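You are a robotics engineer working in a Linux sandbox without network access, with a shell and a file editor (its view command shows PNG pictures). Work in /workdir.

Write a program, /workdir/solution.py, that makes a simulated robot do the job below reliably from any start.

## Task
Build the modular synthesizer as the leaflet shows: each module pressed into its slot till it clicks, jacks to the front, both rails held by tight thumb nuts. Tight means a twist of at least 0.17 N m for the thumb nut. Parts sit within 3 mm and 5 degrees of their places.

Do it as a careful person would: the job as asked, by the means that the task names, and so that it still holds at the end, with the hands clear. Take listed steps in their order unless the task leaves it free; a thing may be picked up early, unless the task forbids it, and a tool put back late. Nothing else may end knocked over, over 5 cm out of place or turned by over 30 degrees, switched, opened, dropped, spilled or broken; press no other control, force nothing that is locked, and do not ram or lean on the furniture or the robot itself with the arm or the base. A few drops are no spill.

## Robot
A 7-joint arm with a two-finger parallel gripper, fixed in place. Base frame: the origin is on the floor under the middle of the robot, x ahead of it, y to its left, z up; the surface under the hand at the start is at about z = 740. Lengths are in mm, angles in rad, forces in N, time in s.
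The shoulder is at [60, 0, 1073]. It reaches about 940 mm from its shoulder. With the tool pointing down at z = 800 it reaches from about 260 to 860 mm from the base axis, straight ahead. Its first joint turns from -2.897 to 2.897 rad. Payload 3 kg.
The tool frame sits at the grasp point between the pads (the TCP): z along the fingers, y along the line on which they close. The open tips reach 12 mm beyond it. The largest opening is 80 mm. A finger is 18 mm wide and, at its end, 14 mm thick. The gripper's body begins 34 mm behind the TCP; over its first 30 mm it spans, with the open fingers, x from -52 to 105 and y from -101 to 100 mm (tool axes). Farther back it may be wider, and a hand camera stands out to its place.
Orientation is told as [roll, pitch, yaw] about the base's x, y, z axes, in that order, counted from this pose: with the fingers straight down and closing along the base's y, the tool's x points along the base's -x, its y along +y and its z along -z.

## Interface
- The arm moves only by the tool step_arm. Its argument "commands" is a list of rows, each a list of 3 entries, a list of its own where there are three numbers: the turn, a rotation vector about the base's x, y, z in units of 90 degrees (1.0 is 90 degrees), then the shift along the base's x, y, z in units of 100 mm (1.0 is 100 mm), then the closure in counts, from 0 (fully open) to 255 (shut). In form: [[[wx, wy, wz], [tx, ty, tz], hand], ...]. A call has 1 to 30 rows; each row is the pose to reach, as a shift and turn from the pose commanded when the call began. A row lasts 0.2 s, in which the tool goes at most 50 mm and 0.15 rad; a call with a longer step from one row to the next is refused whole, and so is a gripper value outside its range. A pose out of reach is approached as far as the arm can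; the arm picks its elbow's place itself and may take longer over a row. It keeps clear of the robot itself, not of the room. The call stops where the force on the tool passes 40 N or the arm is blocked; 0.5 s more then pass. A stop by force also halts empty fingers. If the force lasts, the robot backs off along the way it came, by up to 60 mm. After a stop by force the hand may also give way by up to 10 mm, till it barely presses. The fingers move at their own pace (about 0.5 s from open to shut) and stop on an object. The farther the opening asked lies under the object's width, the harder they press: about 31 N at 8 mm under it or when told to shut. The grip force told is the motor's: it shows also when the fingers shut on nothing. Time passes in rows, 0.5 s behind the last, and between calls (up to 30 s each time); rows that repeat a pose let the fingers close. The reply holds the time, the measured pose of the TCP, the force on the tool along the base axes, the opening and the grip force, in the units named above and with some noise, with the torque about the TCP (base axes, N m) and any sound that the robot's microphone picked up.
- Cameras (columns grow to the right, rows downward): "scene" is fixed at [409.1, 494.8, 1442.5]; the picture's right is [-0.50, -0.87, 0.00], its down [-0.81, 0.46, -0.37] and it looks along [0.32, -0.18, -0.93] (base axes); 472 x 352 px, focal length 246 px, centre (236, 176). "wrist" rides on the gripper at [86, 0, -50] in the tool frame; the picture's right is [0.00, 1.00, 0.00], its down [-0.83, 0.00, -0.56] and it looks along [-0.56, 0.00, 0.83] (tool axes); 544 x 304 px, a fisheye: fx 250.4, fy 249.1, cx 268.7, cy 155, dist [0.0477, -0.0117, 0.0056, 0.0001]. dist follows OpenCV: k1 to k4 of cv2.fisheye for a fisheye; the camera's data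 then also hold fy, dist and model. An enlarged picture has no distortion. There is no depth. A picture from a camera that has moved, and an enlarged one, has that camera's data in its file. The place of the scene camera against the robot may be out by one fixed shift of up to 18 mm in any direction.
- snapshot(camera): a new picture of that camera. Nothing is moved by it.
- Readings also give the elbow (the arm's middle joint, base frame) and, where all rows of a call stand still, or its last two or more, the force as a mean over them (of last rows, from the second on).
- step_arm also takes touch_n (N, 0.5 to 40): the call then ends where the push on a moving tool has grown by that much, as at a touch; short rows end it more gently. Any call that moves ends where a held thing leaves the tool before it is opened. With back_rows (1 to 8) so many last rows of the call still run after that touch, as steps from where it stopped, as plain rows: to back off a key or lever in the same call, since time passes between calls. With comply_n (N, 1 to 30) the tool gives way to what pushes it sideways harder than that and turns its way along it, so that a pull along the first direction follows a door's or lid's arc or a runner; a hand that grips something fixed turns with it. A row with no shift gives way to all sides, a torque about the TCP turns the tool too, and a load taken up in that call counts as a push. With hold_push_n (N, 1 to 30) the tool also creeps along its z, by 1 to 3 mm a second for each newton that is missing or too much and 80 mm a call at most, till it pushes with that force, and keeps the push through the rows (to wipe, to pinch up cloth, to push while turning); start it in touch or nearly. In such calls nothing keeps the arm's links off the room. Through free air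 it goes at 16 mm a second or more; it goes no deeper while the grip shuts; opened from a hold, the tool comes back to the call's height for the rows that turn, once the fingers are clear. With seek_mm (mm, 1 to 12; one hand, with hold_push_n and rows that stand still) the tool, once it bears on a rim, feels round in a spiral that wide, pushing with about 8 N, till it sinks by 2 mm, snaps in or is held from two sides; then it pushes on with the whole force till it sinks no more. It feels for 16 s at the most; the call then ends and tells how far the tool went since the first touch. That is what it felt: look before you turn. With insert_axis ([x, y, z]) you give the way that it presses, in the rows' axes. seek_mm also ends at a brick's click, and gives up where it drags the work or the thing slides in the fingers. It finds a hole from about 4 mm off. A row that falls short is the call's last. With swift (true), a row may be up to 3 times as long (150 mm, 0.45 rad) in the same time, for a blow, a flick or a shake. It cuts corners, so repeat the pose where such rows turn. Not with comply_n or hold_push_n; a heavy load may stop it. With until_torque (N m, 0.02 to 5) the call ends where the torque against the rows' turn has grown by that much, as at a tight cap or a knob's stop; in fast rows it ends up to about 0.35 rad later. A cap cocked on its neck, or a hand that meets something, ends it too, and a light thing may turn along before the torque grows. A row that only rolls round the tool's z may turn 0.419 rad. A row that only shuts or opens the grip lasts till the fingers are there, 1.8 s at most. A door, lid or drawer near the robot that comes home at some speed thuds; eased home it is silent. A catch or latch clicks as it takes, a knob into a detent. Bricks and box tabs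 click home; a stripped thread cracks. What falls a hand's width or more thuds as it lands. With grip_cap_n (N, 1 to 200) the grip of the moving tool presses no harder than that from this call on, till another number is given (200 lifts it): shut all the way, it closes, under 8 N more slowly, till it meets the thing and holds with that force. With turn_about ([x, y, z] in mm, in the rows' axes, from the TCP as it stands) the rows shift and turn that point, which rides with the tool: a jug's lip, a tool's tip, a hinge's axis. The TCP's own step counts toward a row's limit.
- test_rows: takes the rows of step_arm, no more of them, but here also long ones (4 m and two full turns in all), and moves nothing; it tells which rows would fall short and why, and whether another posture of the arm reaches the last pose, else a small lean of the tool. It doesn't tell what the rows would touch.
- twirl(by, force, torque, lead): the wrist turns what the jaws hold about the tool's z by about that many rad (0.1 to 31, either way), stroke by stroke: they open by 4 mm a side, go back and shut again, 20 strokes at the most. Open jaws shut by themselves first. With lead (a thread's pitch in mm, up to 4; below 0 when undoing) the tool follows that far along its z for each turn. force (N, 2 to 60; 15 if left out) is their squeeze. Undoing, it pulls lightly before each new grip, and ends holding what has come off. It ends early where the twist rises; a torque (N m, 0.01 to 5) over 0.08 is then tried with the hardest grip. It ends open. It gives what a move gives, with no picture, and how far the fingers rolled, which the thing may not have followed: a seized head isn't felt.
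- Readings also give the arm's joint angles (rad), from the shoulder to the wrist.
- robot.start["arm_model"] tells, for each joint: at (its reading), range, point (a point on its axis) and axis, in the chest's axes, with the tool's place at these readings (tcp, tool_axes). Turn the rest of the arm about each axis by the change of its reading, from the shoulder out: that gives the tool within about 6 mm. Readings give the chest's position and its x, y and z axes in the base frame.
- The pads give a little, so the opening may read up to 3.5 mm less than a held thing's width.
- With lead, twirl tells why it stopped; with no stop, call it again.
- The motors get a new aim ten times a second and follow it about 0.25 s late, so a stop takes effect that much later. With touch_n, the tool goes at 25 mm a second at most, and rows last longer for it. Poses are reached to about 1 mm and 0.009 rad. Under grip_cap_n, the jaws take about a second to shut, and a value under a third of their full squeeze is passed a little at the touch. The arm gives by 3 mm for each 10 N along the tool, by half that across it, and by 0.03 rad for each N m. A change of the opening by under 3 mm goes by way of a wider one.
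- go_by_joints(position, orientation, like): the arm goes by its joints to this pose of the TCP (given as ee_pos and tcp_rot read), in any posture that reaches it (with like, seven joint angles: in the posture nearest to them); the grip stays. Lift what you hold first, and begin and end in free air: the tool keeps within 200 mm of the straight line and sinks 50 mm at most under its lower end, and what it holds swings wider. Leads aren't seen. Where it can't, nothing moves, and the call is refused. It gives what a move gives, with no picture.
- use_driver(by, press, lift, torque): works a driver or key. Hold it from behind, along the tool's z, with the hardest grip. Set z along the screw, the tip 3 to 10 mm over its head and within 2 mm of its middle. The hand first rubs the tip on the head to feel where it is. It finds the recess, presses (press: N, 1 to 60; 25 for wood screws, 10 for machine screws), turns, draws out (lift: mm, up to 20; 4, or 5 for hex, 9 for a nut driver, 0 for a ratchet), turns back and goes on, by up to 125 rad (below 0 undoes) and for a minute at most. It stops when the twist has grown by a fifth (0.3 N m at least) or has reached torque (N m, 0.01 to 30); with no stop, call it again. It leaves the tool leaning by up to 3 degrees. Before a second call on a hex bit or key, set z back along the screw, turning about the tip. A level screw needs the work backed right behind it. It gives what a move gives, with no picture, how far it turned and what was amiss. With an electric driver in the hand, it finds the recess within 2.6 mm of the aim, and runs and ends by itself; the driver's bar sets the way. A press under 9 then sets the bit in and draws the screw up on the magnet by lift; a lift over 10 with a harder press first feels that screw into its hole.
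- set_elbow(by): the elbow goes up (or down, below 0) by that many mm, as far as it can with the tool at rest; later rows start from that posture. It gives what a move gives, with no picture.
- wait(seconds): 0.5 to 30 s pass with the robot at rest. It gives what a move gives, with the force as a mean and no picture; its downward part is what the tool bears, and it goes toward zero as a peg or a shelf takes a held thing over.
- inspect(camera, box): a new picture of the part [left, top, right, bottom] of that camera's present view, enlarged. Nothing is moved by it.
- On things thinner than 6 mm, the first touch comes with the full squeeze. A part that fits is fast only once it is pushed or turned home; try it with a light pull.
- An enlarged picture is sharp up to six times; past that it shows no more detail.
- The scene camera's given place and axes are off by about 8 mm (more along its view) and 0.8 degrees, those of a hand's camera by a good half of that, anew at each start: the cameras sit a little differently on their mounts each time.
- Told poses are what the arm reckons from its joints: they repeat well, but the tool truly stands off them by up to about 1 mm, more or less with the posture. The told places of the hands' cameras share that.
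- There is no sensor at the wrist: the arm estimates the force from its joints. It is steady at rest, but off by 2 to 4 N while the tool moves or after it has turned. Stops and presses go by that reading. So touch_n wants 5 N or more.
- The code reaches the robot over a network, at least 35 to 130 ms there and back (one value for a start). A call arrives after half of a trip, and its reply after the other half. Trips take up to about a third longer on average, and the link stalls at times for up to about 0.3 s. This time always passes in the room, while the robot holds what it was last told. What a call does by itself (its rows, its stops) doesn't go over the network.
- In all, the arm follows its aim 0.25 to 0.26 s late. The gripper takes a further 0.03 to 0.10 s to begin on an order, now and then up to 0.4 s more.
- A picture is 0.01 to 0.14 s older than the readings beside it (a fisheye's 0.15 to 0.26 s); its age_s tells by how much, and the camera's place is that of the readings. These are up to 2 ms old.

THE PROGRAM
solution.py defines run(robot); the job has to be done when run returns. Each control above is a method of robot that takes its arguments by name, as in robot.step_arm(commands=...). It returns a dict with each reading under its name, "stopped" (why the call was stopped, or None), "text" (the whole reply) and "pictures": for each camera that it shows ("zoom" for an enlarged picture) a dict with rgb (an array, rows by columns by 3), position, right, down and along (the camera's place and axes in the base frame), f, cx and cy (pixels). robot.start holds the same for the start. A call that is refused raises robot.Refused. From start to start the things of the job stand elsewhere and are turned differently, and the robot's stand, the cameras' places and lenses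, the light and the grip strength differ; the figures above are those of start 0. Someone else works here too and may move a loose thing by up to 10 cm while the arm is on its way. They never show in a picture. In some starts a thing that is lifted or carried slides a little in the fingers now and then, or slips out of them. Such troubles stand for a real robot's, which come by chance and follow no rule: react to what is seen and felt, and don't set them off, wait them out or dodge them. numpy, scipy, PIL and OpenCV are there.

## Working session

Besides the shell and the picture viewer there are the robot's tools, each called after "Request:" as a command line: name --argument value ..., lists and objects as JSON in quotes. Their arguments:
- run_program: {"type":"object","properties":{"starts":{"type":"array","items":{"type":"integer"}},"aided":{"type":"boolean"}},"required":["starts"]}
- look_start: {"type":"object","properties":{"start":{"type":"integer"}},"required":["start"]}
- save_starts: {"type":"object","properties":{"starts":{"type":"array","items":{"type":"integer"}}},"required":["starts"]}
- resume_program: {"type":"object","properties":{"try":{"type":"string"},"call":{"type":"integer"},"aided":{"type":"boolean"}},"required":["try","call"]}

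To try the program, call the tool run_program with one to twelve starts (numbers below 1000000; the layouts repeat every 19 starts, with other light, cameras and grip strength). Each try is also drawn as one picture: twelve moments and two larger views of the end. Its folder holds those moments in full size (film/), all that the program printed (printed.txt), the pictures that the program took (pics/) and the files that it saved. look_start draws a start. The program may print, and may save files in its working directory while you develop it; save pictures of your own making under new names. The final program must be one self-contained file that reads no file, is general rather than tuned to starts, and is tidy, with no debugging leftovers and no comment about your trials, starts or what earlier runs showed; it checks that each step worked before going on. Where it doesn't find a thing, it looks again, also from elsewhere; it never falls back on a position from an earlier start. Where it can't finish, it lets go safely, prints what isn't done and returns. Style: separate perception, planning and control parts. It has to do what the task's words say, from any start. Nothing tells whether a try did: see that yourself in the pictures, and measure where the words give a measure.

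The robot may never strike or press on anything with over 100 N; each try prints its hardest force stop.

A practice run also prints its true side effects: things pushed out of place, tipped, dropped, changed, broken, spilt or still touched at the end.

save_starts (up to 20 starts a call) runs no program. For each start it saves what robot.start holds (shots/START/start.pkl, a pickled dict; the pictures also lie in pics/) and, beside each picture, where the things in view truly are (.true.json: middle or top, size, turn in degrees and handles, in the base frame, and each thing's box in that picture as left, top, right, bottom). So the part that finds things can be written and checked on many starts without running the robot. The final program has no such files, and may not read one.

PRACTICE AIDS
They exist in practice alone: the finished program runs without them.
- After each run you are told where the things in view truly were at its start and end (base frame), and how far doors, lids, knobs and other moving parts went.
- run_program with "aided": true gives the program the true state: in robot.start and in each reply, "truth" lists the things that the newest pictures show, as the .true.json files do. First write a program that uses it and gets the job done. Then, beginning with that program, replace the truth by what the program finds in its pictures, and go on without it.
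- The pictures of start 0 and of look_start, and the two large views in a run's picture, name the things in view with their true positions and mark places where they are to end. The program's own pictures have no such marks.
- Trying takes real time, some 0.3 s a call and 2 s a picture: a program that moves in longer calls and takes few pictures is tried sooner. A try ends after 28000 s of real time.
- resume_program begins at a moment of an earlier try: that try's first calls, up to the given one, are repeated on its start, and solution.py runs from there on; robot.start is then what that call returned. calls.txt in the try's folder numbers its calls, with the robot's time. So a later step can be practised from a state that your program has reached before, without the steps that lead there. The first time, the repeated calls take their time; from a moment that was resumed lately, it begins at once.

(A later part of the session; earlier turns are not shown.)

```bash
        solids, local = thing.shape.solids, carry(inverse(thing.frame), points)
        near = local[((local > solids.low - max(least, 0)) & (local < solids.high + max(least, 0))).all(1)]
        if len(near):
            least = min(least, solids.distance(near).min())
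    return least
E
sed -i 's/^import itertools/import functools\nimport itertools\nimport re/' src/10_geometry.py
sed -i 's/spreads=(4, 2, 1)):/spreads=(4, 2, 1), least_seen=0.45):/; s/max(len(matched), 0.45 \* len/max(len(matched), least_seen * len/' src/30_vision.py
cat > src/50_control.py <<'E'


# ======================================================================== control

class Setback(Exception):
    """A step went wrong in a way that looking again and trying anew may mend."""


class Arm:
    """The robot's motions, senses and wrist camera."""

    MOST_ROWS = 30

    def __init__(self, robot):
        self.robot, self.reading = robot, robot.start
        self.opening, self.mount, self.sounds = self.gap, np.eye(4), []
        view = View(robot.start["pictures"]["wrist"], self.tool, self.gap, self.mount)
        self.camera = inverse(self.tool) @ view.told
        middle, half = view.size // 2, view.size.min() // 2 - 5
        self.field = [int(edge) for edge in (*(middle - half), *(middle + half))]

    @property
    def tool(self):
        return pose(self.reading["ee_pos"], Rotation.from_euler("xyz", self.reading["tcp_rot"]).as_matrix() @ DOWN)

    @property
    def gap(self):
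        return min(self.reading["finger_gap"], 80.0)

    @property
    def force(self):
        return np.array(self.reading.get("mean force", self.reading["contact_force"]), float)

    def row(self, shift=(0, 0, 0), rotation=(0, 0, 0), opening=None):
        closure = round(255 * (1 - (self.opening if opening is None else opening) / 80))
        return [(np.array(rotation) / (np.pi / 2)).tolist(), (np.array(shift) / 100).tolist(), int(closure)]

    def rows_to(self, tools):
        here = self.tool
        return [self.row(tool[:3, 3] - here[:3, 3], turn_vector(tool[:3, :3] @ here[:3, :3].T)) for tool in tools]

    def read(self, reading):
        self.reading = reading
        for heard in re.findall(r"heard:(.*)", reading["text"]):
            self.sounds += re.findall(r"snap|click|pop|crack", heard)
        logged(reading)  #DEV

    def step(self, rows, **options):
        """Runs the rows; tells whether a touch that was asked for ended them."""
        self.read(self.robot.step_arm(commands=rows, **options))
        stopped = self.reading["stopped"]
        if self.opening == 0 and (self.gap < 3 or "left the tool" in str(stopped)):
            raise Setback("nothing is between the fingers")
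        if stopped and "touch_n" not in options:
            raise Setback(f"the arm was stopped: {stopped}")
        return bool(stopped)

    def follow(self, waypoints, stride=45):
        """Goes through the waypoints and checks that it got there."""
        tools, last = [], self.tool
        for waypoint in waypoints:
            if not np.allclose(waypoint, last):
                tools, last = tools + between(last, waypoint, stride) + [waypoint], waypoint
        for first in range(0, len(tools), 22):
            self.step(self.rows_to(tools[first:first + 22]))
        miss = inverse(last) @ self.tool
        if length(miss[:3, 3]) > 4 or length(turn_vector(miss[:3, :3])) > 0.04:
            raise Setback("the arm fell short of its aim")

    def settle(self, goal, within=0.2):
        """Takes out the small error with which a pose is reached."""
        for _ in range(4):
            miss = inverse(goal) @ self.tool
            if length(miss[:2, 3]) < within and abs(miss[2, 3]) < 0.5 and length(turn_vector(miss[:3, :3])) < within / 80:
                break
            self.step(self.rows_to(between(self.tool, goal, 10) + [goal]))

    def feel(self, goal, force):
        """Creeps toward the goal; tells whether it met that much force first."""
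        stride = max(4.0, length(goal[:3, 3] - self.tool[:3, 3]) / (self.MOST_ROWS - 1))
        return self.step(self.rows_to(between(self.tool, goal, stride)), touch_n=force)

    def nudge(self, shift):
        """Shifts the arm's aim, whatever bears against the hand."""
        self.step([self.row(np.array(shift) * share) for share in (0.33, 0.67, 1, 1, 1)])

    def set_fingers(self, opening, **options):
        self.opening = opening
        self.step([self.row()] * 2, **options)

    def can_reach(self, *goals):
        tools = [self.tool]
        for goal in goals:
            tools += between(tools[-1], goal, 250, 0.8)
        try:
            return "fall short" not in self.robot.test_rows(commands=self.rows_to(tools[1:]))["text"]
        except self.robot.Refused:
            return False

    def look(self, wide=False):
        if wide:
            picture = self.robot.snapshot(camera="wrist")["pictures"]["wrist"]
        else:
            picture = self.robot.inspect(camera="wrist", box=self.field)["pictures"]["zoom"]
        keep(picture, self)  #DEV
        return View(picture, self.tool, self.gap, self.mount)

    def stroke(self, angle, sink, pace=0.41):
        """Shuts the fingers, turns clockwise while sinking, opens them and turns back."""
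        shares = np.linspace(0, 1, int(np.ceil(angle / pace)) + 1)
        rows = [self.row(-Z * sink * share, -Z * angle * share, 0) for share in [*shares, 1]]
        self.step(rows + [self.row(-Z * sink, -Z * angle * share) for share in shares[::-1]])

    def twist(self, angle, torque):
        """Turns what is between the fingers clockwise; tells whether the twist rose to the torque."""
        self.read(self.robot.twirl(by=angle, force=30, torque=torque, lead=THREAD_PITCH))
        self.opening = self.gap
        return "rose to the torque" in self.reading["text"]
E
cat > src/60_task.py <<'E'


# ======================================================================== the job

TIGHT_TORQUE = 0.22
TRIES_PER_STEP = 9


class Assembler:
    """Builds the synthesizer step by step, checking each step and mending what goes wrong."""

    def __init__(self, robot):
        self.arm, self.bench = Arm(robot), Bench()
        self.held = self.hold = self.last_seen = None

    # ---------------------------------------------------------------- moving

    def go(self, goal):
        load = carry(inverse(self.hold), self.held.shape.solids.skin(4)) if self.held else None
        waypoints = route(self.arm.tool, goal, self.arm.gap, self.bench.things(), load)
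        if waypoints is None:
            raise Setback("no clear way for the hand")
        self.arm.follow(waypoints, 25 if self.held else 45)

    def look_from(self, tools):
        """A picture from the first of the poses that is clear and in reach, as a list of one or none."""
        for tool in tools:
            if suits_wrist(tool) and hand_room(tool, self.arm.gap, self.bench.things()) > 12 and self.arm.can_reach(tool):
                self.go(tool)
                return [self.arm.look()]
        return []

    def look_at(self, target, distance, angles):
        """Pictures of the target at these yaws and pitches, or as near to them as the arm gets."""
        views = []
        for yaw, pitch in angles:
            views += self.look_from(lookout(self.arm.camera, target, distance + back, yaw, pitch - ease)
                                    for ease in (0, 0.15, 0.3, 0.5) for back in (0, 40, 80))
        return views

    # ---------------------------------------------------------------- finding

    def survey(self):
        """Finds the case, calibrates the camera on the scene and takes stock of the parts."""
        arm, bench = self.arm, self.bench
        arm.set_fingers(80)
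        for x, y in itertools.product((540, 400, 660), (80, -220, 380)):
            arm.follow([hand_pose((x, y, TABLE_HEIGHT + 320), lean=(0, 0.2))])
            case = find_case(arm.look(wide=True))
            if case and case.match > GOOD_MATCH:
                break
        else:
            raise Setback("the case is not to be seen")
        views = []
        for position, yaw, pitch in (((-90, 0, 256), 0, 0.25), ((-40, 255, 200), 0, 0.25), ((-50, 130, 176), -0.7, 0),
                                     ((-30, 0, 176), 0, -0.3), ((-50, -130, 176), 0.7, 0), ((-40, -255, 200), 0, 0.25)):
            views += self.look_from(case.frame @ pose(position - X * back, turn(Z * yaw) @ turn(Y * (pitch - back / 300)) @ DOWN)
                                    for back in (0, 25, 50, 90))
        mount, points = calibrate(views)
        if mount is None:
            raise Setback("too little in view to calibrate the camera")
        arm.mount = mount
        case = refit(case, views, (), (20, 20, 20, 1e-5, 1e-5, 0.3), 10)
        case.frame, case.match = fit(CASE, case.frame, views, (), (20, 20, 20, 1e-5, 1e-5, 0.3), (8, 4, 2, 1))
        note("survey", diff(mount, np.eye(4)), diff(case.frame, np.eye(4)), case.match)  #DEV
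        if case.match < GOOD_MATCH:
            raise Setback("the case is not where it seemed to be")
        bench.case, bench.leaflet = case, find_leaflet(points, case)
        for view in (views[1], views[-1], views[0]):
            bench.take_stock([view], FINDERS.values())

    def confirm(self, thing):
        """Looks closely at a loose thing and updates its pose; tells whether it is there."""
        bench, frame = self.bench, thing.frame
        flat = tilt(frame) < 0.01
        if thing.shape is RAIL:
            across = wrap(heading(frame) + np.pi / 2, np.pi)
            views = self.look_at(thing.middle + 45 * X * flat, 300, [(across, 0.3)] + [(across + 0.8, 0), (across - 0.8, 0)] * (not flat))
        else:
            views = self.look_at(thing.middle, 185, [(0, 0.1)] + [(0.9, 0), (-0.9, 0), (0, 0.5)] * (not flat))
        if views and not any(bench.in_sight(thing, view) for view in views):
            views += self.look_at(thing.middle, 220, [(0, 0.6), (1.5, 0.2), (-1.3, 0.2)])
        if not views:
            return False
        others = bench.things(thing)
        seen = refit(thing, views, others, LEVEL if flat else ANY_WAY, 8)
        seen = level_if_near(seen, views, others, bench.rest_heights(thing))
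        note("confirm", thing.name, seen.middle, diff(seen.frame, frame), seen.match, error(seen))  #DEV
        if seen.match < GOOD_MATCH or thing.name in MODULES and module_name(seen.frame, views, others) != thing.name:
            bench.forget(thing)
            bench.take_stock(views[:1], [FINDERS[thing.name]])
            return False
        thing.frame, thing.match = seen.frame, seen.match
        bench.take_stock(views, [])
        if thing.shape is RAIL:
            bench.track_case(views)
        return thing in bench.loose

    def searches(self, finder):
        """Looks ever more widely for the finder's kind of thing, pausing after each look."""
        bench = self.bench
        nearby = [] if self.last_seen is None else [np.r_[self.last_seen[:2], bench.floor + 25]]
        board = list(carry(bench.case.frame, grid((-10, -120), (265, -265, 0), [20])))
        table = list(carry(bench.case.frame, [*grid([-290], (0, 260, -260), [0]), *grid((-120, 80), (470, -470), [0]),
                                               *grid([130], (300, -300, 0), [0])]))
        rounds = [(nearby, False), (nearby, True), (board, False), (table, False), (board, True)]
        for spots, fallen in rounds:
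            for spot in sorted(spots, key=lambda spot: length(spot - nearby[0]) if nearby else 0):
                views = self.look_at(spot, 290, [(0, 0.4)] + [(0.9, 0.15), (0, -0.05), (-0.9, 0.15)] * fallen)
                if len(views) > fallen:
                    bench.take_stock(views, [finder], fallen)
                    yield True

    def find(self, name, near):
        """A loose thing of that name, freshly seen."""
        if self.arm.opening < 70:
            self.arm.set_fingers(80)
        searches = self.searches(FINDERS[name])
        for _ in range(60):
            known = [thing for thing in self.bench.loose if thing.name == name]
            if known:
                thing = min(known, key=lambda t: length(t.middle - near) + 500 * (tilt(t.frame) > 0.01) - 200 * t.match)
                if self.confirm(thing):
                    self.last_seen = thing.middle
                    return thing
                self.bench.forget(thing)
                if self.last_seen is None:
                    self.last_seen = thing.middle
            elif not next(searches, False):
                break
        raise Setback(f"no {name} is to be seen")

    # ---------------------------------------------------------------- handling

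    def plan(self, thing, goals):
        for grip, goal in itertools.islice(transfers(thing, goals, self.bench.things(thing)), 40):
            if self.arm.can_reach(grip.tool @ pose(-Z * 30), grip.tool, shifted(goal @ grip.hold, Z * 60), goal @ grip.hold):
                return grip, goal
        return None, None

    def take(self, thing, grip):
        arm = self.arm
        note("take", thing.name, hand_numbers(grip.tool), grip.opening, grip.cost)  #DEV
        arm.set_fingers(grip.opening, grip_cap_n=200)
        self.go(grip.tool @ pose(-Z * 30))
        arm.feel(grip.tool, 9)
        if length(arm.tool[:3, 3] - grip.tool[:3, 3]) > 3:
            self.bench.forget(thing)
            raise Setback(f"the fingers met something beside the {thing.name}")
        arm.settle(grip.tool, 0.4)
        self.bench.forget(thing)
        self.hold = grip.hold @ pose((inverse(grip.tool) @ arm.tool)[:3, 3] * [1, 0, 1])
        arm.set_fingers(0)
        if abs(arm.gap - grip.width) > 3:
            raise Setback(f"the {thing.name} does not sit right between the fingers")
        self.held = thing

    def fetch(self, name, seat):
        """Takes up a thing so that it can go to the seat; gives the seat, turned as the thing will sit."""
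        for _ in range(4):
            goal = self.bench.case.frame @ seat
            thing = self.find(name, goal[:3, 3])
            grip, goal = self.plan(thing, [self.bench.case.frame @ seat])
            if grip:
                self.take(thing, grip)
                return inverse(self.bench.case.frame) @ goal
            grip, goal = self.plan(thing, resting_places(thing, self.bench))
            if grip is None:
                self.bench.forget(thing)
                break
            self.take(thing, grip)
            self.set_down(goal)
        raise Setback(f"the hand cannot get at the {name}")

    def see_held(self):
        """Measures how the held thing sits in the fingers."""
        view = self.arm.look()
        self.held.frame = view.tool @ inverse(self.hold)
        seen = refit_in_hand(self.held, view)
        note("held", seen.name, diff(seen.frame, self.held.frame), seen.match, error(seen))  #DEV
        if seen.match > 0.25:
            self.hold = inverse(seen.frame) @ view.tool
            self.held.frame = seen.frame
        return view

    def aim(self, goal):
        """The hand pose that brings the held thing to the goal."""
        return goal @ self.hold

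    def height_over(self, goal):
        return (self.arm.tool @ inverse(self.hold))[2, 3] - goal[2, 3]

    def hover(self, seat, height):
        """Lines the held thing up over its seat, by sight; gives the seat in the base frame."""
        arm, bench = self.arm, self.bench
        self.go(shifted(self.aim(bench.case.frame @ seat), Z * (height + 6)))
        view = self.see_held()
        bench.loose.append(self.held)
        sideways = 0.01 if self.held.shape is RAIL else 1
        seen = bench.track_case([view], (1, sideways, 0.3, 1e-5, 1e-5, 0.004))
        bench.forget(self.held)
        goal = bench.case.frame @ seat
        arm.settle(shifted(self.aim(goal), Z * height))
        return goal

    def let_go(self, play, rise=35):
        self.arm.set_fingers(self.arm.gap + play)
        self.held = None
        self.arm.follow([self.arm.tool @ pose(-Z * rise)], 12)

    def set_down(self, goal):
        thing = self.held
        self.go(shifted(self.aim(goal), Z * 15))
        self.see_held()
        self.arm.feel(shifted(self.aim(goal), Z * 0.5), 7)
        self.let_go(8)
        thing.frame, self.last_seen = goal, goal[:3, 3]
        self.bench.loose.append(thing)

    def recover(self):
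        """Sets down what is held and brings the empty hand up into free air."""
        arm = self.arm
        if self.held:
            self.last_seen = arm.tool[:3, 3]
            with contextlib.suppress(Setback):
                arm.feel(shifted(arm.tool, Z * 2), 20)
                goal = next((place for place in resting_places(self.held, self.bench)
                             for place in place @ symmetries(self.held.shape) if suits_wrist(self.aim(place))
                             and hand_room(self.aim(place), arm.gap + 8, self.bench.things()) > -1
                             and arm.can_reach(self.aim(place))), None)
                if goal is None:
                    arm.feel(shifted(arm.tool, Z * (self.bench.floor - arm.tool[2, 3])), 7)
                else:
                    self.set_down(goal)
            if self.held:
                self.held, self.last_seen = None, arm.tool[:3, 3]
        with contextlib.suppress(Setback):
            if arm.opening == 0:
                arm.set_fingers(arm.gap + 6)
            out = arm.tool @ pose(-Z * 20)
            arm.follow([out, shifted(out, Z * max(0, self.bench.floor + 150 - out[2, 3]))], 20)

    def sits(self, thing, goal, views, within):
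        """Whether the pictures show the thing at the goal; it is then counted as fitted."""
        thing.frame = goal
        seen = refit(thing, views, self.bench.things(thing), (3, 3, 3, 0.03, 0.03, 0.03))
        off = inverse(goal) @ seen.frame
        note("sits", thing.name, diff(seen.frame, goal), seen.middle - thing.middle, seen.match, error(seen))  #DEV
        good = seen.match > 0.3 and length(seen.middle - thing.middle) < within and tilt(off) < 0.05
        self.bench.forget(thing)
        self.last_seen = None if good else goal[:3, 3]
        if good:
            self.bench.fitted.append(thing)
        return good

    # ---------------------------------------------------------------- the steps

    def fit_module(self, name):
        arm = self.arm
        seat = self.fetch(name, seat_of_module(name))
        module, depth = self.held, SLOT_RIM - SLOT_FLOOR
        goal = self.hover(seat, depth + 3)
        arm.sounds.clear()
        for offset in ((0, 0), (0.9, 0), (-0.9, 0), (0, 1), (0, -1), (1.8, 0), (-1.8, 0)):
            target = self.aim(goal @ pose((*offset, 0)))
            arm.settle(shifted(target, Z * (depth + 3)))
            arm.feel(shifted(target, Z * 4), 8)
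            if self.height_over(goal) < depth - 6:
                break
            note("RIM", offset, self.height_over(goal))  #DEV
            arm.nudge(Z * 4)
        else:
            raise Setback(f"the {name} module does not enter its slot")
        if self.height_over(goal) > 6:
            arm.feel(shifted(arm.tool, Z * (4 - self.height_over(goal))), 18)
        if self.height_over(goal) > 6:
            raise Setback(f"the {name} module sticks in its slot")
        arm.nudge(-Z * self.height_over(goal))
        pressed = 0
        while pressed < 10 and (pressed == 0 or not arm.sounds or arm.sounds[-1] == "pop"):
            arm.nudge(-Z * 3.5)
            pressed += 3.5
        arm.nudge(Z * (pressed - 0.5))
        self.let_go(5)
        clicked = arm.sounds and arm.sounds[-1] != "pop"
        views = self.look_at(carry(goal, Z * 40), 175, [(heading(goal), 0)])
        if not self.sits(module, goal, views, 2.0) or not clicked:
            self.bench.forget(module)
            self.bench.loose.append(module)
            raise Setback(f"the {name} module has not clicked home")
        self.bench.track_case(views)

    def fit_rail(self, end):
        arm = self.arm
        seat = self.fetch("rail", seat_of_rail(end))
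        rail, depth = self.held, STUD_TOP - CHEEK_TOP
        goal = self.hover(seat, depth + 3)
        for along in (0, 1.3, -1.3, 2.6, -2.6):
            target = self.aim(goal @ pose(X * along))
            arm.settle(shifted(target, Z * (depth + 3)))
            arm.feel(shifted(target, Z * 2), 7)
            if self.height_over(goal) < 7:
                break
            note("STUD", along, self.height_over(goal))  #DEV
            arm.nudge(Z * (depth + 4 - self.height_over(goal)))
            self.see_held()
        else:
            raise Setback("the rail does not go onto its studs")
        self.let_go(4.5)
        views = self.look_at(goal[:3, 3], 290, [(heading(self.bench.case.frame), 0.1)])
        if not self.sits(rail, goal, views, 2.5):
            raise Setback("the rail does not lie on the case")
        self.bench.track_case(views)

    def fit_nut(self, end, side):
        arm = self.arm
        seat = self.fetch("nut", shifted(seat_of_nut(end, side), Z * THREAD_TRAVEL))
        nut, depth = self.held, STUD_TOP - seat[2, 3]
        goal = self.hover(seat, depth + 3)
        for offset in ((0, 0), (1.3, 0), (-1.3, 0), (0, 1.3), (0, -1.3)):
            target = shifted(self.aim(goal), (*offset, 0))
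            arm.settle(shifted(target, Z * (depth + 3)))
            arm.feel(shifted(target, -Z * 0.5), 7)
            if self.height_over(goal) < 2:
                break
            note("NUTSTUD", offset, self.height_over(goal))  #DEV
            arm.nudge(Z * 5)
        else:
            raise Setback("the nut does not go onto its stud")
        self.let_go(8, 25)
        if not self.sits(nut, goal, [arm.look()], 2.5):
            raise Setback("the nut does not sit on its stud")

    def see_nut(self, nut, seat):
        """Measures the nut on its stud from above; gives how far it is over its seat."""
        view, others = self.arm.look(), self.bench.things(nut)
        fits = [fit(NUT, shifted(seat, Z * up), [view], others, (1, 1, 2, 1e-5, 1e-5, 1e-5)) for up in (0, 2, 4, 6)]
        frame, match = max(fits, key=lambda result: result[1])
        note("nut", diff(frame, seat), match, error(Thing("nut", NUT, frame)))  #DEV
        if match < 0.3:
            raise Setback("the nut is not on its stud")
        nut.frame = frame
        return frame[2, 3] - seat[2, 3]

    def tighten_nut(self, end, side):
        arm, bench = self.arm, self.bench
        seat = bench.case.frame @ seat_of_nut(end, side)
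        nut = min(bench.fitted, key=lambda thing: length(thing.frame[:3, 3] - seat[:3, 3]))
        opening, reach = NUT_WIDTH + 8, Z * (FINGERTIP + 2.5)
        low, high = turning_range(seat[:3, 3] + reach, opening, bench.things(nut))
        arm.set_fingers(opening, grip_cap_n=33)
        self.go(hand_pose(nut.frame[:3, 3] + reach + Z * 20, high))
        for _ in range(3):
            left = self.see_nut(nut, seat)
            around = hand_pose(nut.frame[:3, 3] + reach, high)
            if arm.feel(around, 9) and arm.tool[2, 3] > around[2, 3] + 2:
                raise Setback("the fingers met something beside the nut")
            arm.settle(around)
            lead = THREAD_PITCH * (high - low) / (2 * np.pi)
            for number in range(int(np.ceil((max(left, 0) + 0.5) / lead))):
                arm.stroke(high - low, np.clip(left - number * lead, 0, lead))
                probe(arm, nut)  #DEV
            tight = arm.twist(1.0, TIGHT_TORQUE)
            probe(arm, nut)  #DEV
            arm.follow([shifted(arm.tool, Z * 20), hand_pose(arm.tool[:3, 3] + Z * 20, high)], 12)
            if self.see_nut(nut, seat) < 1.2 and tight:
                return
        raise Setback("the nut does not get tight")

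    def steps(self):
        yield "finding the kit", self.survey
        for name in LEAFLET_ORDER:
            yield f"{name} module", functools.partial(self.fit_module, name)
        ends, sides = {1: "back", -1: "front"}, {1: "left", -1: "right"}
        for end in ends:
            yield f"{ends[end]} rail", functools.partial(self.fit_rail, end)
        for side, end in itertools.product(sides, ends):
            yield f"{ends[end]} {sides[side]} nut", functools.partial(self.fit_nut, end, side)
            yield f"tightening the {ends[end]} {sides[side]} nut", functools.partial(self.tighten_nut, end, side)

    def attempt(self, title, step):
        for _ in range(TRIES_PER_STEP):
            note("=====", title)  #DEV
            try:
                step()
                return True
            except (Setback, self.arm.robot.Refused) as trouble:
                print(f"{title}: {trouble}")
                note("SETBACK", trouble)  #DEV
                if self.bench.case:
                    self.recover()
        return False


def run(robot):
    robot = spy(robot)  #DEV
    assembler = Assembler(robot)
    steps = list(assembler.steps())
    steps = resume(assembler, steps)  #DEV
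    while steps and assembler.attempt(*steps[0]):
        steps.pop(0)
        checkpoint(assembler, steps)  #DEV
    if assembler.bench.case:
        assembler.recover()
    print("Not done: " + ", ".join(title for title, _ in steps) if steps else "The synthesizer is built.")
E
cat >> src/40_planning.py <<'E'


def turning_range(position, gap, obstacles):
    """The widest span of yaws, up to one stroke's worth, through which the upright hand can turn there."""
    yaws = bearing(pose(position)) + np.arange(WRIST_RANGE[0] + 0.2, WRIST_RANGE[1] - 0.2, 0.1)
    clear = [room_for(carry(hand_pose(position, yaw), PALM_SKIN), obstacles) > 10 for yaw in yaws]
    runs = [[yaw for _, yaw in run] for is_clear, run in itertools.groupby(zip(clear, yaws), lambda pair: pair[0]) if is_clear]
    widest = max(runs, key=len, default=yaws[:1])[:37]
    return widest[0], widest[-1]
E
sed -i 's/^import functools/import contextlib\nimport functools/' src/10_geometry.py
cat > dev/hooks.py <<'E'


# ---- development hooks
import pickle,os,time
np.set_printoptions(suppress=True,precision=2,linewidth=200)
_S=dict(calls=0,truth=[],t=0)
def diff(a,b): return np.r_[a[:3,3]-b[:3,3],np.degrees(turn_vector(a[:3,:3]@b[:3,:3].T))]
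def note(*a):
    with open('log.txt','a') as f: print(_S['calls'],'t%.0f'%_S['t'],*[round(float(x),2) if isinstance(x,(float,np.floating)) else x for x in a],file=f)
def logged(r):
    _S['t']=r['time_s']
    extra=[l for l in r['text'].split('\n') if l.split(':')[0] not in('time_s','ee_pos','tcp_rot','contact_force','ft_torque','finger_gap','grasp_force','joint angles','elbow','chest position','chest axes','pictures','mean force',"joints allow a turn about the tool's z of")]
    note('   .',r['ee_pos'],r['tcp_rot'],'F',r.get('mean force',r['contact_force']),'Tz',r['ft_torque'][2],'g',r['finger_gap'],r['grasp_force'],*extra)
def _true(t):
    key={'nut':'thumb','rail':'clamp'}.get(t.name,t.name)
    return min([x for x in _S['truth'] if x['name'].startswith(key)],key=lambda x:length(t.middle-x['centre']),default=None)
def error(t):
    x=_true(t)
    return '' if x is None else f"| err {t.middle-x['centre']} yaw {x['yaw']} tilt {x['tilt']}"
def keep(picture,arm):
    p=dict(picture); p.pop('rgb')
    pickle.dump(dict(pic=p,tool=arm.tool,gap=arm.gap,mount=arm.mount,truth=_S['truth'],state=_state(_S['A'])),open('v%03d.pkl'%_S['calls'],'wb'))
def probe(arm,nut):
    if _S['truth'] and os.path.exists('/workdir/dev/PROBE') or _S['truth'] and PROBE:
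        arm.robot.snapshot(camera='wrist'); note('probe',error(nut))
class spy:
    def __init__(s,r): s.r=r; s.start=r.start; s.Refused=r.Refused
    def __getattr__(s,n):
        def f(**k):
            _S['calls']+=1; r=getattr(s.r,n)(**k)
            if r.get('pictures'): _S['truth']=r.get('truth',[])
            if n=='test_rows' and 'short' in r['text']: note('   unreachable',r['text'][:150])
            return r
        return f
def _state(A):
    b=A.bench; L=lambda ts:[(t.name,t.frame.round(5).tolist(),float(t.match)) for t in ts if t]
    return dict(mount=A.arm.mount.round(6).tolist(),case=L([b.case]),leaflet=L([b.leaflet]),loose=L(b.loose),fitted=L(b.fitted),left=_S.get('left'),last=None if A.last_seen is None else list(map(float,A.last_seen)))
def bench_from(st):
    b=Bench(); SH=dict(MODULES,rail=RAIL,nut=NUT,case=CASE,leaflet=LEAFLET); L=lambda k:[Thing(n,SH[n],np.array(f),m) for n,f,m in st[k]]
    b.case=(L('case')+[None])[0]; b.leaflet=(L('leaflet')+[None])[0]; b.loose=L('loose'); b.fitted=L('fitted'); return b
def checkpoint(A,steps):
    _S['left']=len(steps)
    if STOP_AT and len(steps)<=STOP_AT: steps.clear()
def resume(A,steps):
    _S['A']=A; _S['left']=len(steps)
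    if STATE:
        A.bench=bench_from(STATE); A.arm.mount=np.array(STATE['mount']); A.last_seen=STATE['last'] and np.array(STATE['last']); _S['left']=STATE['left']
        return steps[len(steps)-STATE['left']:]
    return steps
E
python3 - <<'E'
s=open('/workdir/src/32_search.py').read()
s=s.replace('Shape(Solids([box((-3, 120), 270, (-30, 290))]))','LEAFLET'); open('/workdir/src/32_search.py','w').write(s)
s=open('/workdir/src/20_shape.py').read()
s=s.replace('PALM = Solids','LEAFLET = Shape(Solids([box((-2, 120), 270, (-30, 290))]))\nPALM = Solids'); open('/workdir/src/20_shape.py','w').write(s)
E
cat > dev/build.py <<'E'
# build.py [final] [stop=N] [probe=1] [state=runs/x/vNNN.pkl] [extra=file]
import sys,glob,pickle
o=dict(a.split('=') for a in sys.argv[1:] if '=' in a)
s=''.join(open(f).read() for f in sorted(glob.glob('/workdir/src/*.py')))
if 'final' in sys.argv: s=''.join(l for l in s.splitlines(True) if '#DEV' not in l)
else:
    st=pickle.load(open(o['state'],'rb'))['state'] if 'state' in o else None
    s+=open('/workdir/dev/hooks.py').read()+f"STOP_AT={o.get('stop',0)}\nPROBE={o.get('probe',0)}\nSTATE={st!r}\n"
    if st: s+=f"_S['calls']={int(o['state'].split('/v')[-1][:-4])}\n"; s=s.replace('robot.start["pictures"]["wrist"]','robot.snapshot(camera="wrist")["pictures"]["wrist"]').replace('self.robot, self.reading = robot, robot.start','self.robot, self.reading = robot, robot.wait(seconds=0.5)')
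    if 'extra' in o: s+=open(o['extra']).read()
compile(s,'solution.py','exec'); open('/workdir/solution.py','w').write(s); print(len(s.splitlines()),'lines')
E
python3 dev/build.py stop=6 probe=1
```

```text
SLID [ 1.2 -0.4 -0.8] ['filter module', [732.0, 181.0, 842.0], -90.0, 1]
SLID [ 0.8 -0.8 -0.1] ['delay module', [732.0, 102.0, 842.0], -90.0, 1]
SLID [ 1.  -0.7  0.1] ['output module', [732.0, 63.0, 842.0], -90.0, 1]
SLID [-0.7 -0.3  0. ] ['oscillator module', [681.0, 7.0, 842.0], -90.0, 1]
SLID [-0.2  0.7  0. ] ['filter module', [682.0, -70.0, 842.0], -90.0, 1]
mv 109.0 [681.9, -108.6, 820.0] [0.0, -0.003, -0.002] F [-2.01, -2.28, -0.8] T [0.23, -0.02, 0.16] gap 24.6 0.0 stop None ['heard: pop']
SLID [-0.8 -0.2 -0.1] ['delay module', [681.0, -149.0, 842.0], -90.0, 1]
mv 150.2 [682.3, -186.9, 819.7] [0.003, 0.002, -0.002] F [-0.57, -0.13, 0.25] T [-0.21, -0.13, 0.01] gap 24.6 0.0 stop None ['heard: pop']
mv 168.6 [749.1, -90.3, 819.0] [-0.002, 0.002, 1.573] F [3.17, 1.26, 2.92] T [-0.11, 0.12, -0.34] gap 22.3 0.0 stop None ['heard: pop']
mv 170.1 [748.0, -89.7, 887.4] [-0.002, 0.002, 1.573] F [0.7, -0.1, -1.3] T [0.26, -0.05, -0.16] gap 22.5 0.1 stop None ['heard: pop']
SLID [-0.8  0.3  0.1] ['oscillator module', [731.0, 58.0, 842.0], -90.0, 1]
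SLID [0.3 0.7 0.3] ['noise module', [732.0, 19.0, 842.0], -90.0, 1]
SLID [-0.4  0.5 -0.6] ['filter module', [732.0, -20.0, 842.0], -90.0, 1]
SLID [ 0.4  0.  -0.2] ['envelope module', [733.0, -59.0, 842.0], -90.0, 1]
SLID [0.2 0.1 0.3] ['delay module', [732.0, -98.0, 842.0], -90.0, 1]
SLID [-0.8 -0.1 -0.5] ['oscillator module', [631.0, 308.0, 842.0], -90.0, 1]
SLID [ 0.1  0.  -0.1] ['delay module', [632.0, 152.0, 842.0], -90.0, 1]
SLID [ 0.1 -0.1 -0.8] ['output module', [632.0, 113.0, 842.0], -91.0, 1]
SLID [0.8 0.3 0.1] ['noise module', [683.0, 169.0, 842.0], -90.0, 1]
SLID [-0.1  0.6  0.1] ['delay module', [682.0, 52.0, 842.0], -90.0, 1]
mv 166.3 [748.6, 110.3, 818.4] [0.0, 0.005, 1.569] F [2.43, -1.45, 2.0] T [0.27, 0.01, -0.02] gap 22.2 0.0 stop None ['heard: pop']
1559 lines
```

Request:
run_program --starts '[24,27]' --aided true

```text
start 24: the program ran to its end; ended at 1063 s after 864 calls; force stops 10, the hardest at 46 N; side effects: none; picture: runs/016_start24/film.png
truly, at the start (base frame, mm): clamp rail middle [556.0, -90.0, 766.0], turned -90.0 degrees; clamp rail middle [508.0, -90.0, 766.0], turned -90.0 degrees; oscillator module middle [630.0, -355.0, 786.0], turned -90.0 degrees; noise module middle [630.0, 240.0, 786.0], turned -90.0 degrees; filter module middle [630.0, 175.0, 786.0], turned -90.0 degrees; envelope module middle [630.0, 110.0, 786.0], turned -90.0 degrees; delay module middle [630.0, -420.0, 786.0], turned -90.0 degrees; output module middle [630.0, -290.0, 786.0], turned -90.0 degrees; thumb nut middle [745.0, 180.0, 760.0], turned -90.0 degrees; thumb nut middle [745.0, 110.0, 760.0], turned -90.0 degrees; thumb nut middle [748.0, -300.0, 760.0], turned -90.0 degrees; thumb nut middle [745.0, -360.0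, 760.0], turned -90.0 degrees; yellow t-shirt middle [600.0, 444.0, 775.0], its own corners (two of the hem, then the upper outer ends) [[595.0, 363.0, 742.0], [577.0, 439.0, 741.0], [698.0, 460.0, 741.0], [527.0, 383.0, 743.0]], the middle of its top edge [652.0, 536.0, 742.0], 17% lying open
truly, at the end (base frame, mm): clamp rail middle [804.0, -97.0, 744.0], turned -94.0 degrees; clamp rail middle [616.0, -89.0, 811.0], turned -90.0 degrees; oscillator module middle [682.0, 9.0, 794.0], turned -90.0 degrees; noise module middle [682.0, -30.0, 794.0], turned -91.0 degrees; filter module middle [682.0, -69.0, 794.0], turned -90.0 degrees; envelope module middle [682.0, -108.0, 794.0], turned -90.0 degrees; delay module middle [682.0, -147.0, 794.0], turned -90.0 degrees; output module middle [682.0, -186.0, 794.0], turned -90.0 degrees; thumb nut middle [703.0, 126.0, 760.0], turned -33.0 degrees; thumb nut middle [748.0, 39.0, 827.0], turned -97.0 degrees; module case middle [682.0, -89.0, 790.0], turned -90.0 degrees; synthesizer leaflet middle [913.0, -31.0, 873.0], turned -94.0 degrees; grey kit board middle [631.0, -90.0, 753.0], turned -90.0 degrees; yellow t-shirt middle [600.0, 444.0, 775.0], its own corners (two of the hem, then the upper outer ends) [[595.0, 363.0, 742.0], [577.0, 439.0, 741.0], [698.0, 460.0, 741.0], [527.0, 383.0, 743.0]], the middle of its top edge [652.0, 536.0, 742.0], 17% lying open
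noise module: the noise module has not clicked home
output module: the output module has not clicked home
back rail: the rail does not go onto its studs
back rail: the arm was stopped: stopped in row 2: the force on the tool passed its limit at 43 N (the readings are from after the stop); the commanded pose is now the measured one
back rail: the arm was stopped: stopped in row 2: the force on the tool passed its limit at 44 N (the readings are from after the stop); the commanded pose is now the measured one
front rail: the arm fell short of its aim
back left nut: the nut does not sit on its stud
back left nut: the arm was stopped: stopped in row 2: the force on the tool passed its limit at 43 N (the readings are from after the stop); the commanded pose is now the measured one
back left nut: the arm was stopped: stopped in row 2: the force on the tool passed its limit at 42 N (the readings are from after the stop); the commanded pose is now the measured one
back left nut: the arm was stopped: stopped in row 2: the force on the tool passed its limit at 40 N (the readings are from after the stop); the commanded pose is now the measured one
back left nut: the arm was stopped: stopped in row 2: the force on the tool passed its limit at 46 N (the readings are from after the stop); the commanded pose is now the measured one
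back left nut: the arm was stopped: stopped in row 2: the force on the tool passed its limit at 44 N (the readings are from after the stop); the commanded pose is now the measured one
back left nut: the arm was stopped: stopped in row 2: the force on the tool passed its limit at 44 N (the readings are from after the stop); the commanded pose is now the measured one
back left nut: the arm was stopped: stopped in row 2: the force on the tool passed its limit at 44 N (the readings are from after the stop); the commanded pose is now the measured one
back left nut: the arm was stopped: stopped in row 2: the force on the tool passed its limit at 42 N (the readings are from after the stop); the commanded pose is now the measured one
Not done: back left nut, tightening the back left nut, front left nut, tightening the front left nut, back right nut, tightening the back right nut, front right nut, tightening the front right nut

start 27: the program ran to its end; ended at 889 s after 624 calls; force stops 2, the hardest at 45 N; side effects: none; picture: runs/016_start27/film.png
truly, at the start (base frame, mm): clamp rail middle [606.0, -40.0, 766.0], turned -90.0 degrees; clamp rail middle [558.0, -40.0, 766.0], turned -90.0 degrees; oscillator module middle [700.0, -301.0, 786.0], turned -95.0 degrees; noise module middle [680.0, 290.0, 786.0], turned -90.0 degrees; filter module middle [680.0, 225.0, 786.0], turned -90.0 degrees; envelope module middle [680.0, 160.0, 786.0], turned -90.0 degrees; delay module middle [680.0, -370.0, 786.0], turned -90.0 degrees; output module middle [680.0, -240.0, 786.0], turned -90.0 degrees; thumb nut middle [811.0, 215.0, 760.0], turned 3.0 degrees; thumb nut middle [809.0, 160.0, 760.0], turned 114.0 degrees; thumb nut middle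 [795.0, -240.0, 760.0], turned -90.0 degrees; thumb nut middle [795.0, -310.0, 760.0], turned -90.0 degrees
truly, at the end (base frame, mm): clamp rail middle [800.0, -40.0, 811.0], turned -90.0 degrees; clamp rail middle [668.0, -39.0, 811.0], turned -90.0 degrees; oscillator module middle [734.0, 59.0, 794.0], turned -91.0 degrees; noise module middle [734.0, 20.0, 794.0], turned -90.0 degrees; filter module middle [733.0, -20.0, 794.0], turned -90.0 degrees; envelope module middle [734.0, -58.0, 794.0], turned -90.0 degrees; delay module middle [734.0, -97.0, 794.0], turned -90.0 degrees; output module middle [733.0, -136.0, 794.0], turned -90.0 degrees; thumb nut middle [812.0, 215.0, 760.0], turned 3.0 degrees; thumb nut middle [800.0, 89.0, 821.0], turned 70.0 degrees; module case middle [734.0, -39.0, 790.0], turned -90.0 degrees; grey kit board middle [681.0, -40.0, 753.0], turned -90.0 degrees; synthesizer leaflet middle [963.0, -96.0, 873.0], turned -88.0 degrees; yellow t-shirt middle [650.0, 494.0, 775.0], its own corners (two of the hem, then the upper outer ends) [[645.0, 413.0, 742.0], [627.0, 489.0, 741.0], [748.0, 510.0, 741.0], [577.0, 433.0, 743.0]], the middle of its top edge [702.0, 586.0, 742.0], 17% lying open
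oscillator module: the oscillator module has not clicked home
noise module: the noise module has not clicked home
noise module: the noise module has not clicked home
noise module: the noise module has not clicked home
noise module: the noise module has not clicked home
noise module: the noise module has not clicked home
delay module: the delay module has not clicked home
tightening the back left nut: the arm was stopped: stopped in row 17: the force on the tool passed its limit at 40 N (the readings are from after the stop); the commanded pose is now the measured one
tightening the back left nut: the arm was stopped: stopped in row 17: the force on the tool passed its limit at 45 N (the readings are from after the stop); the commanded pose is now the measured one
The synthesizer is built.
```

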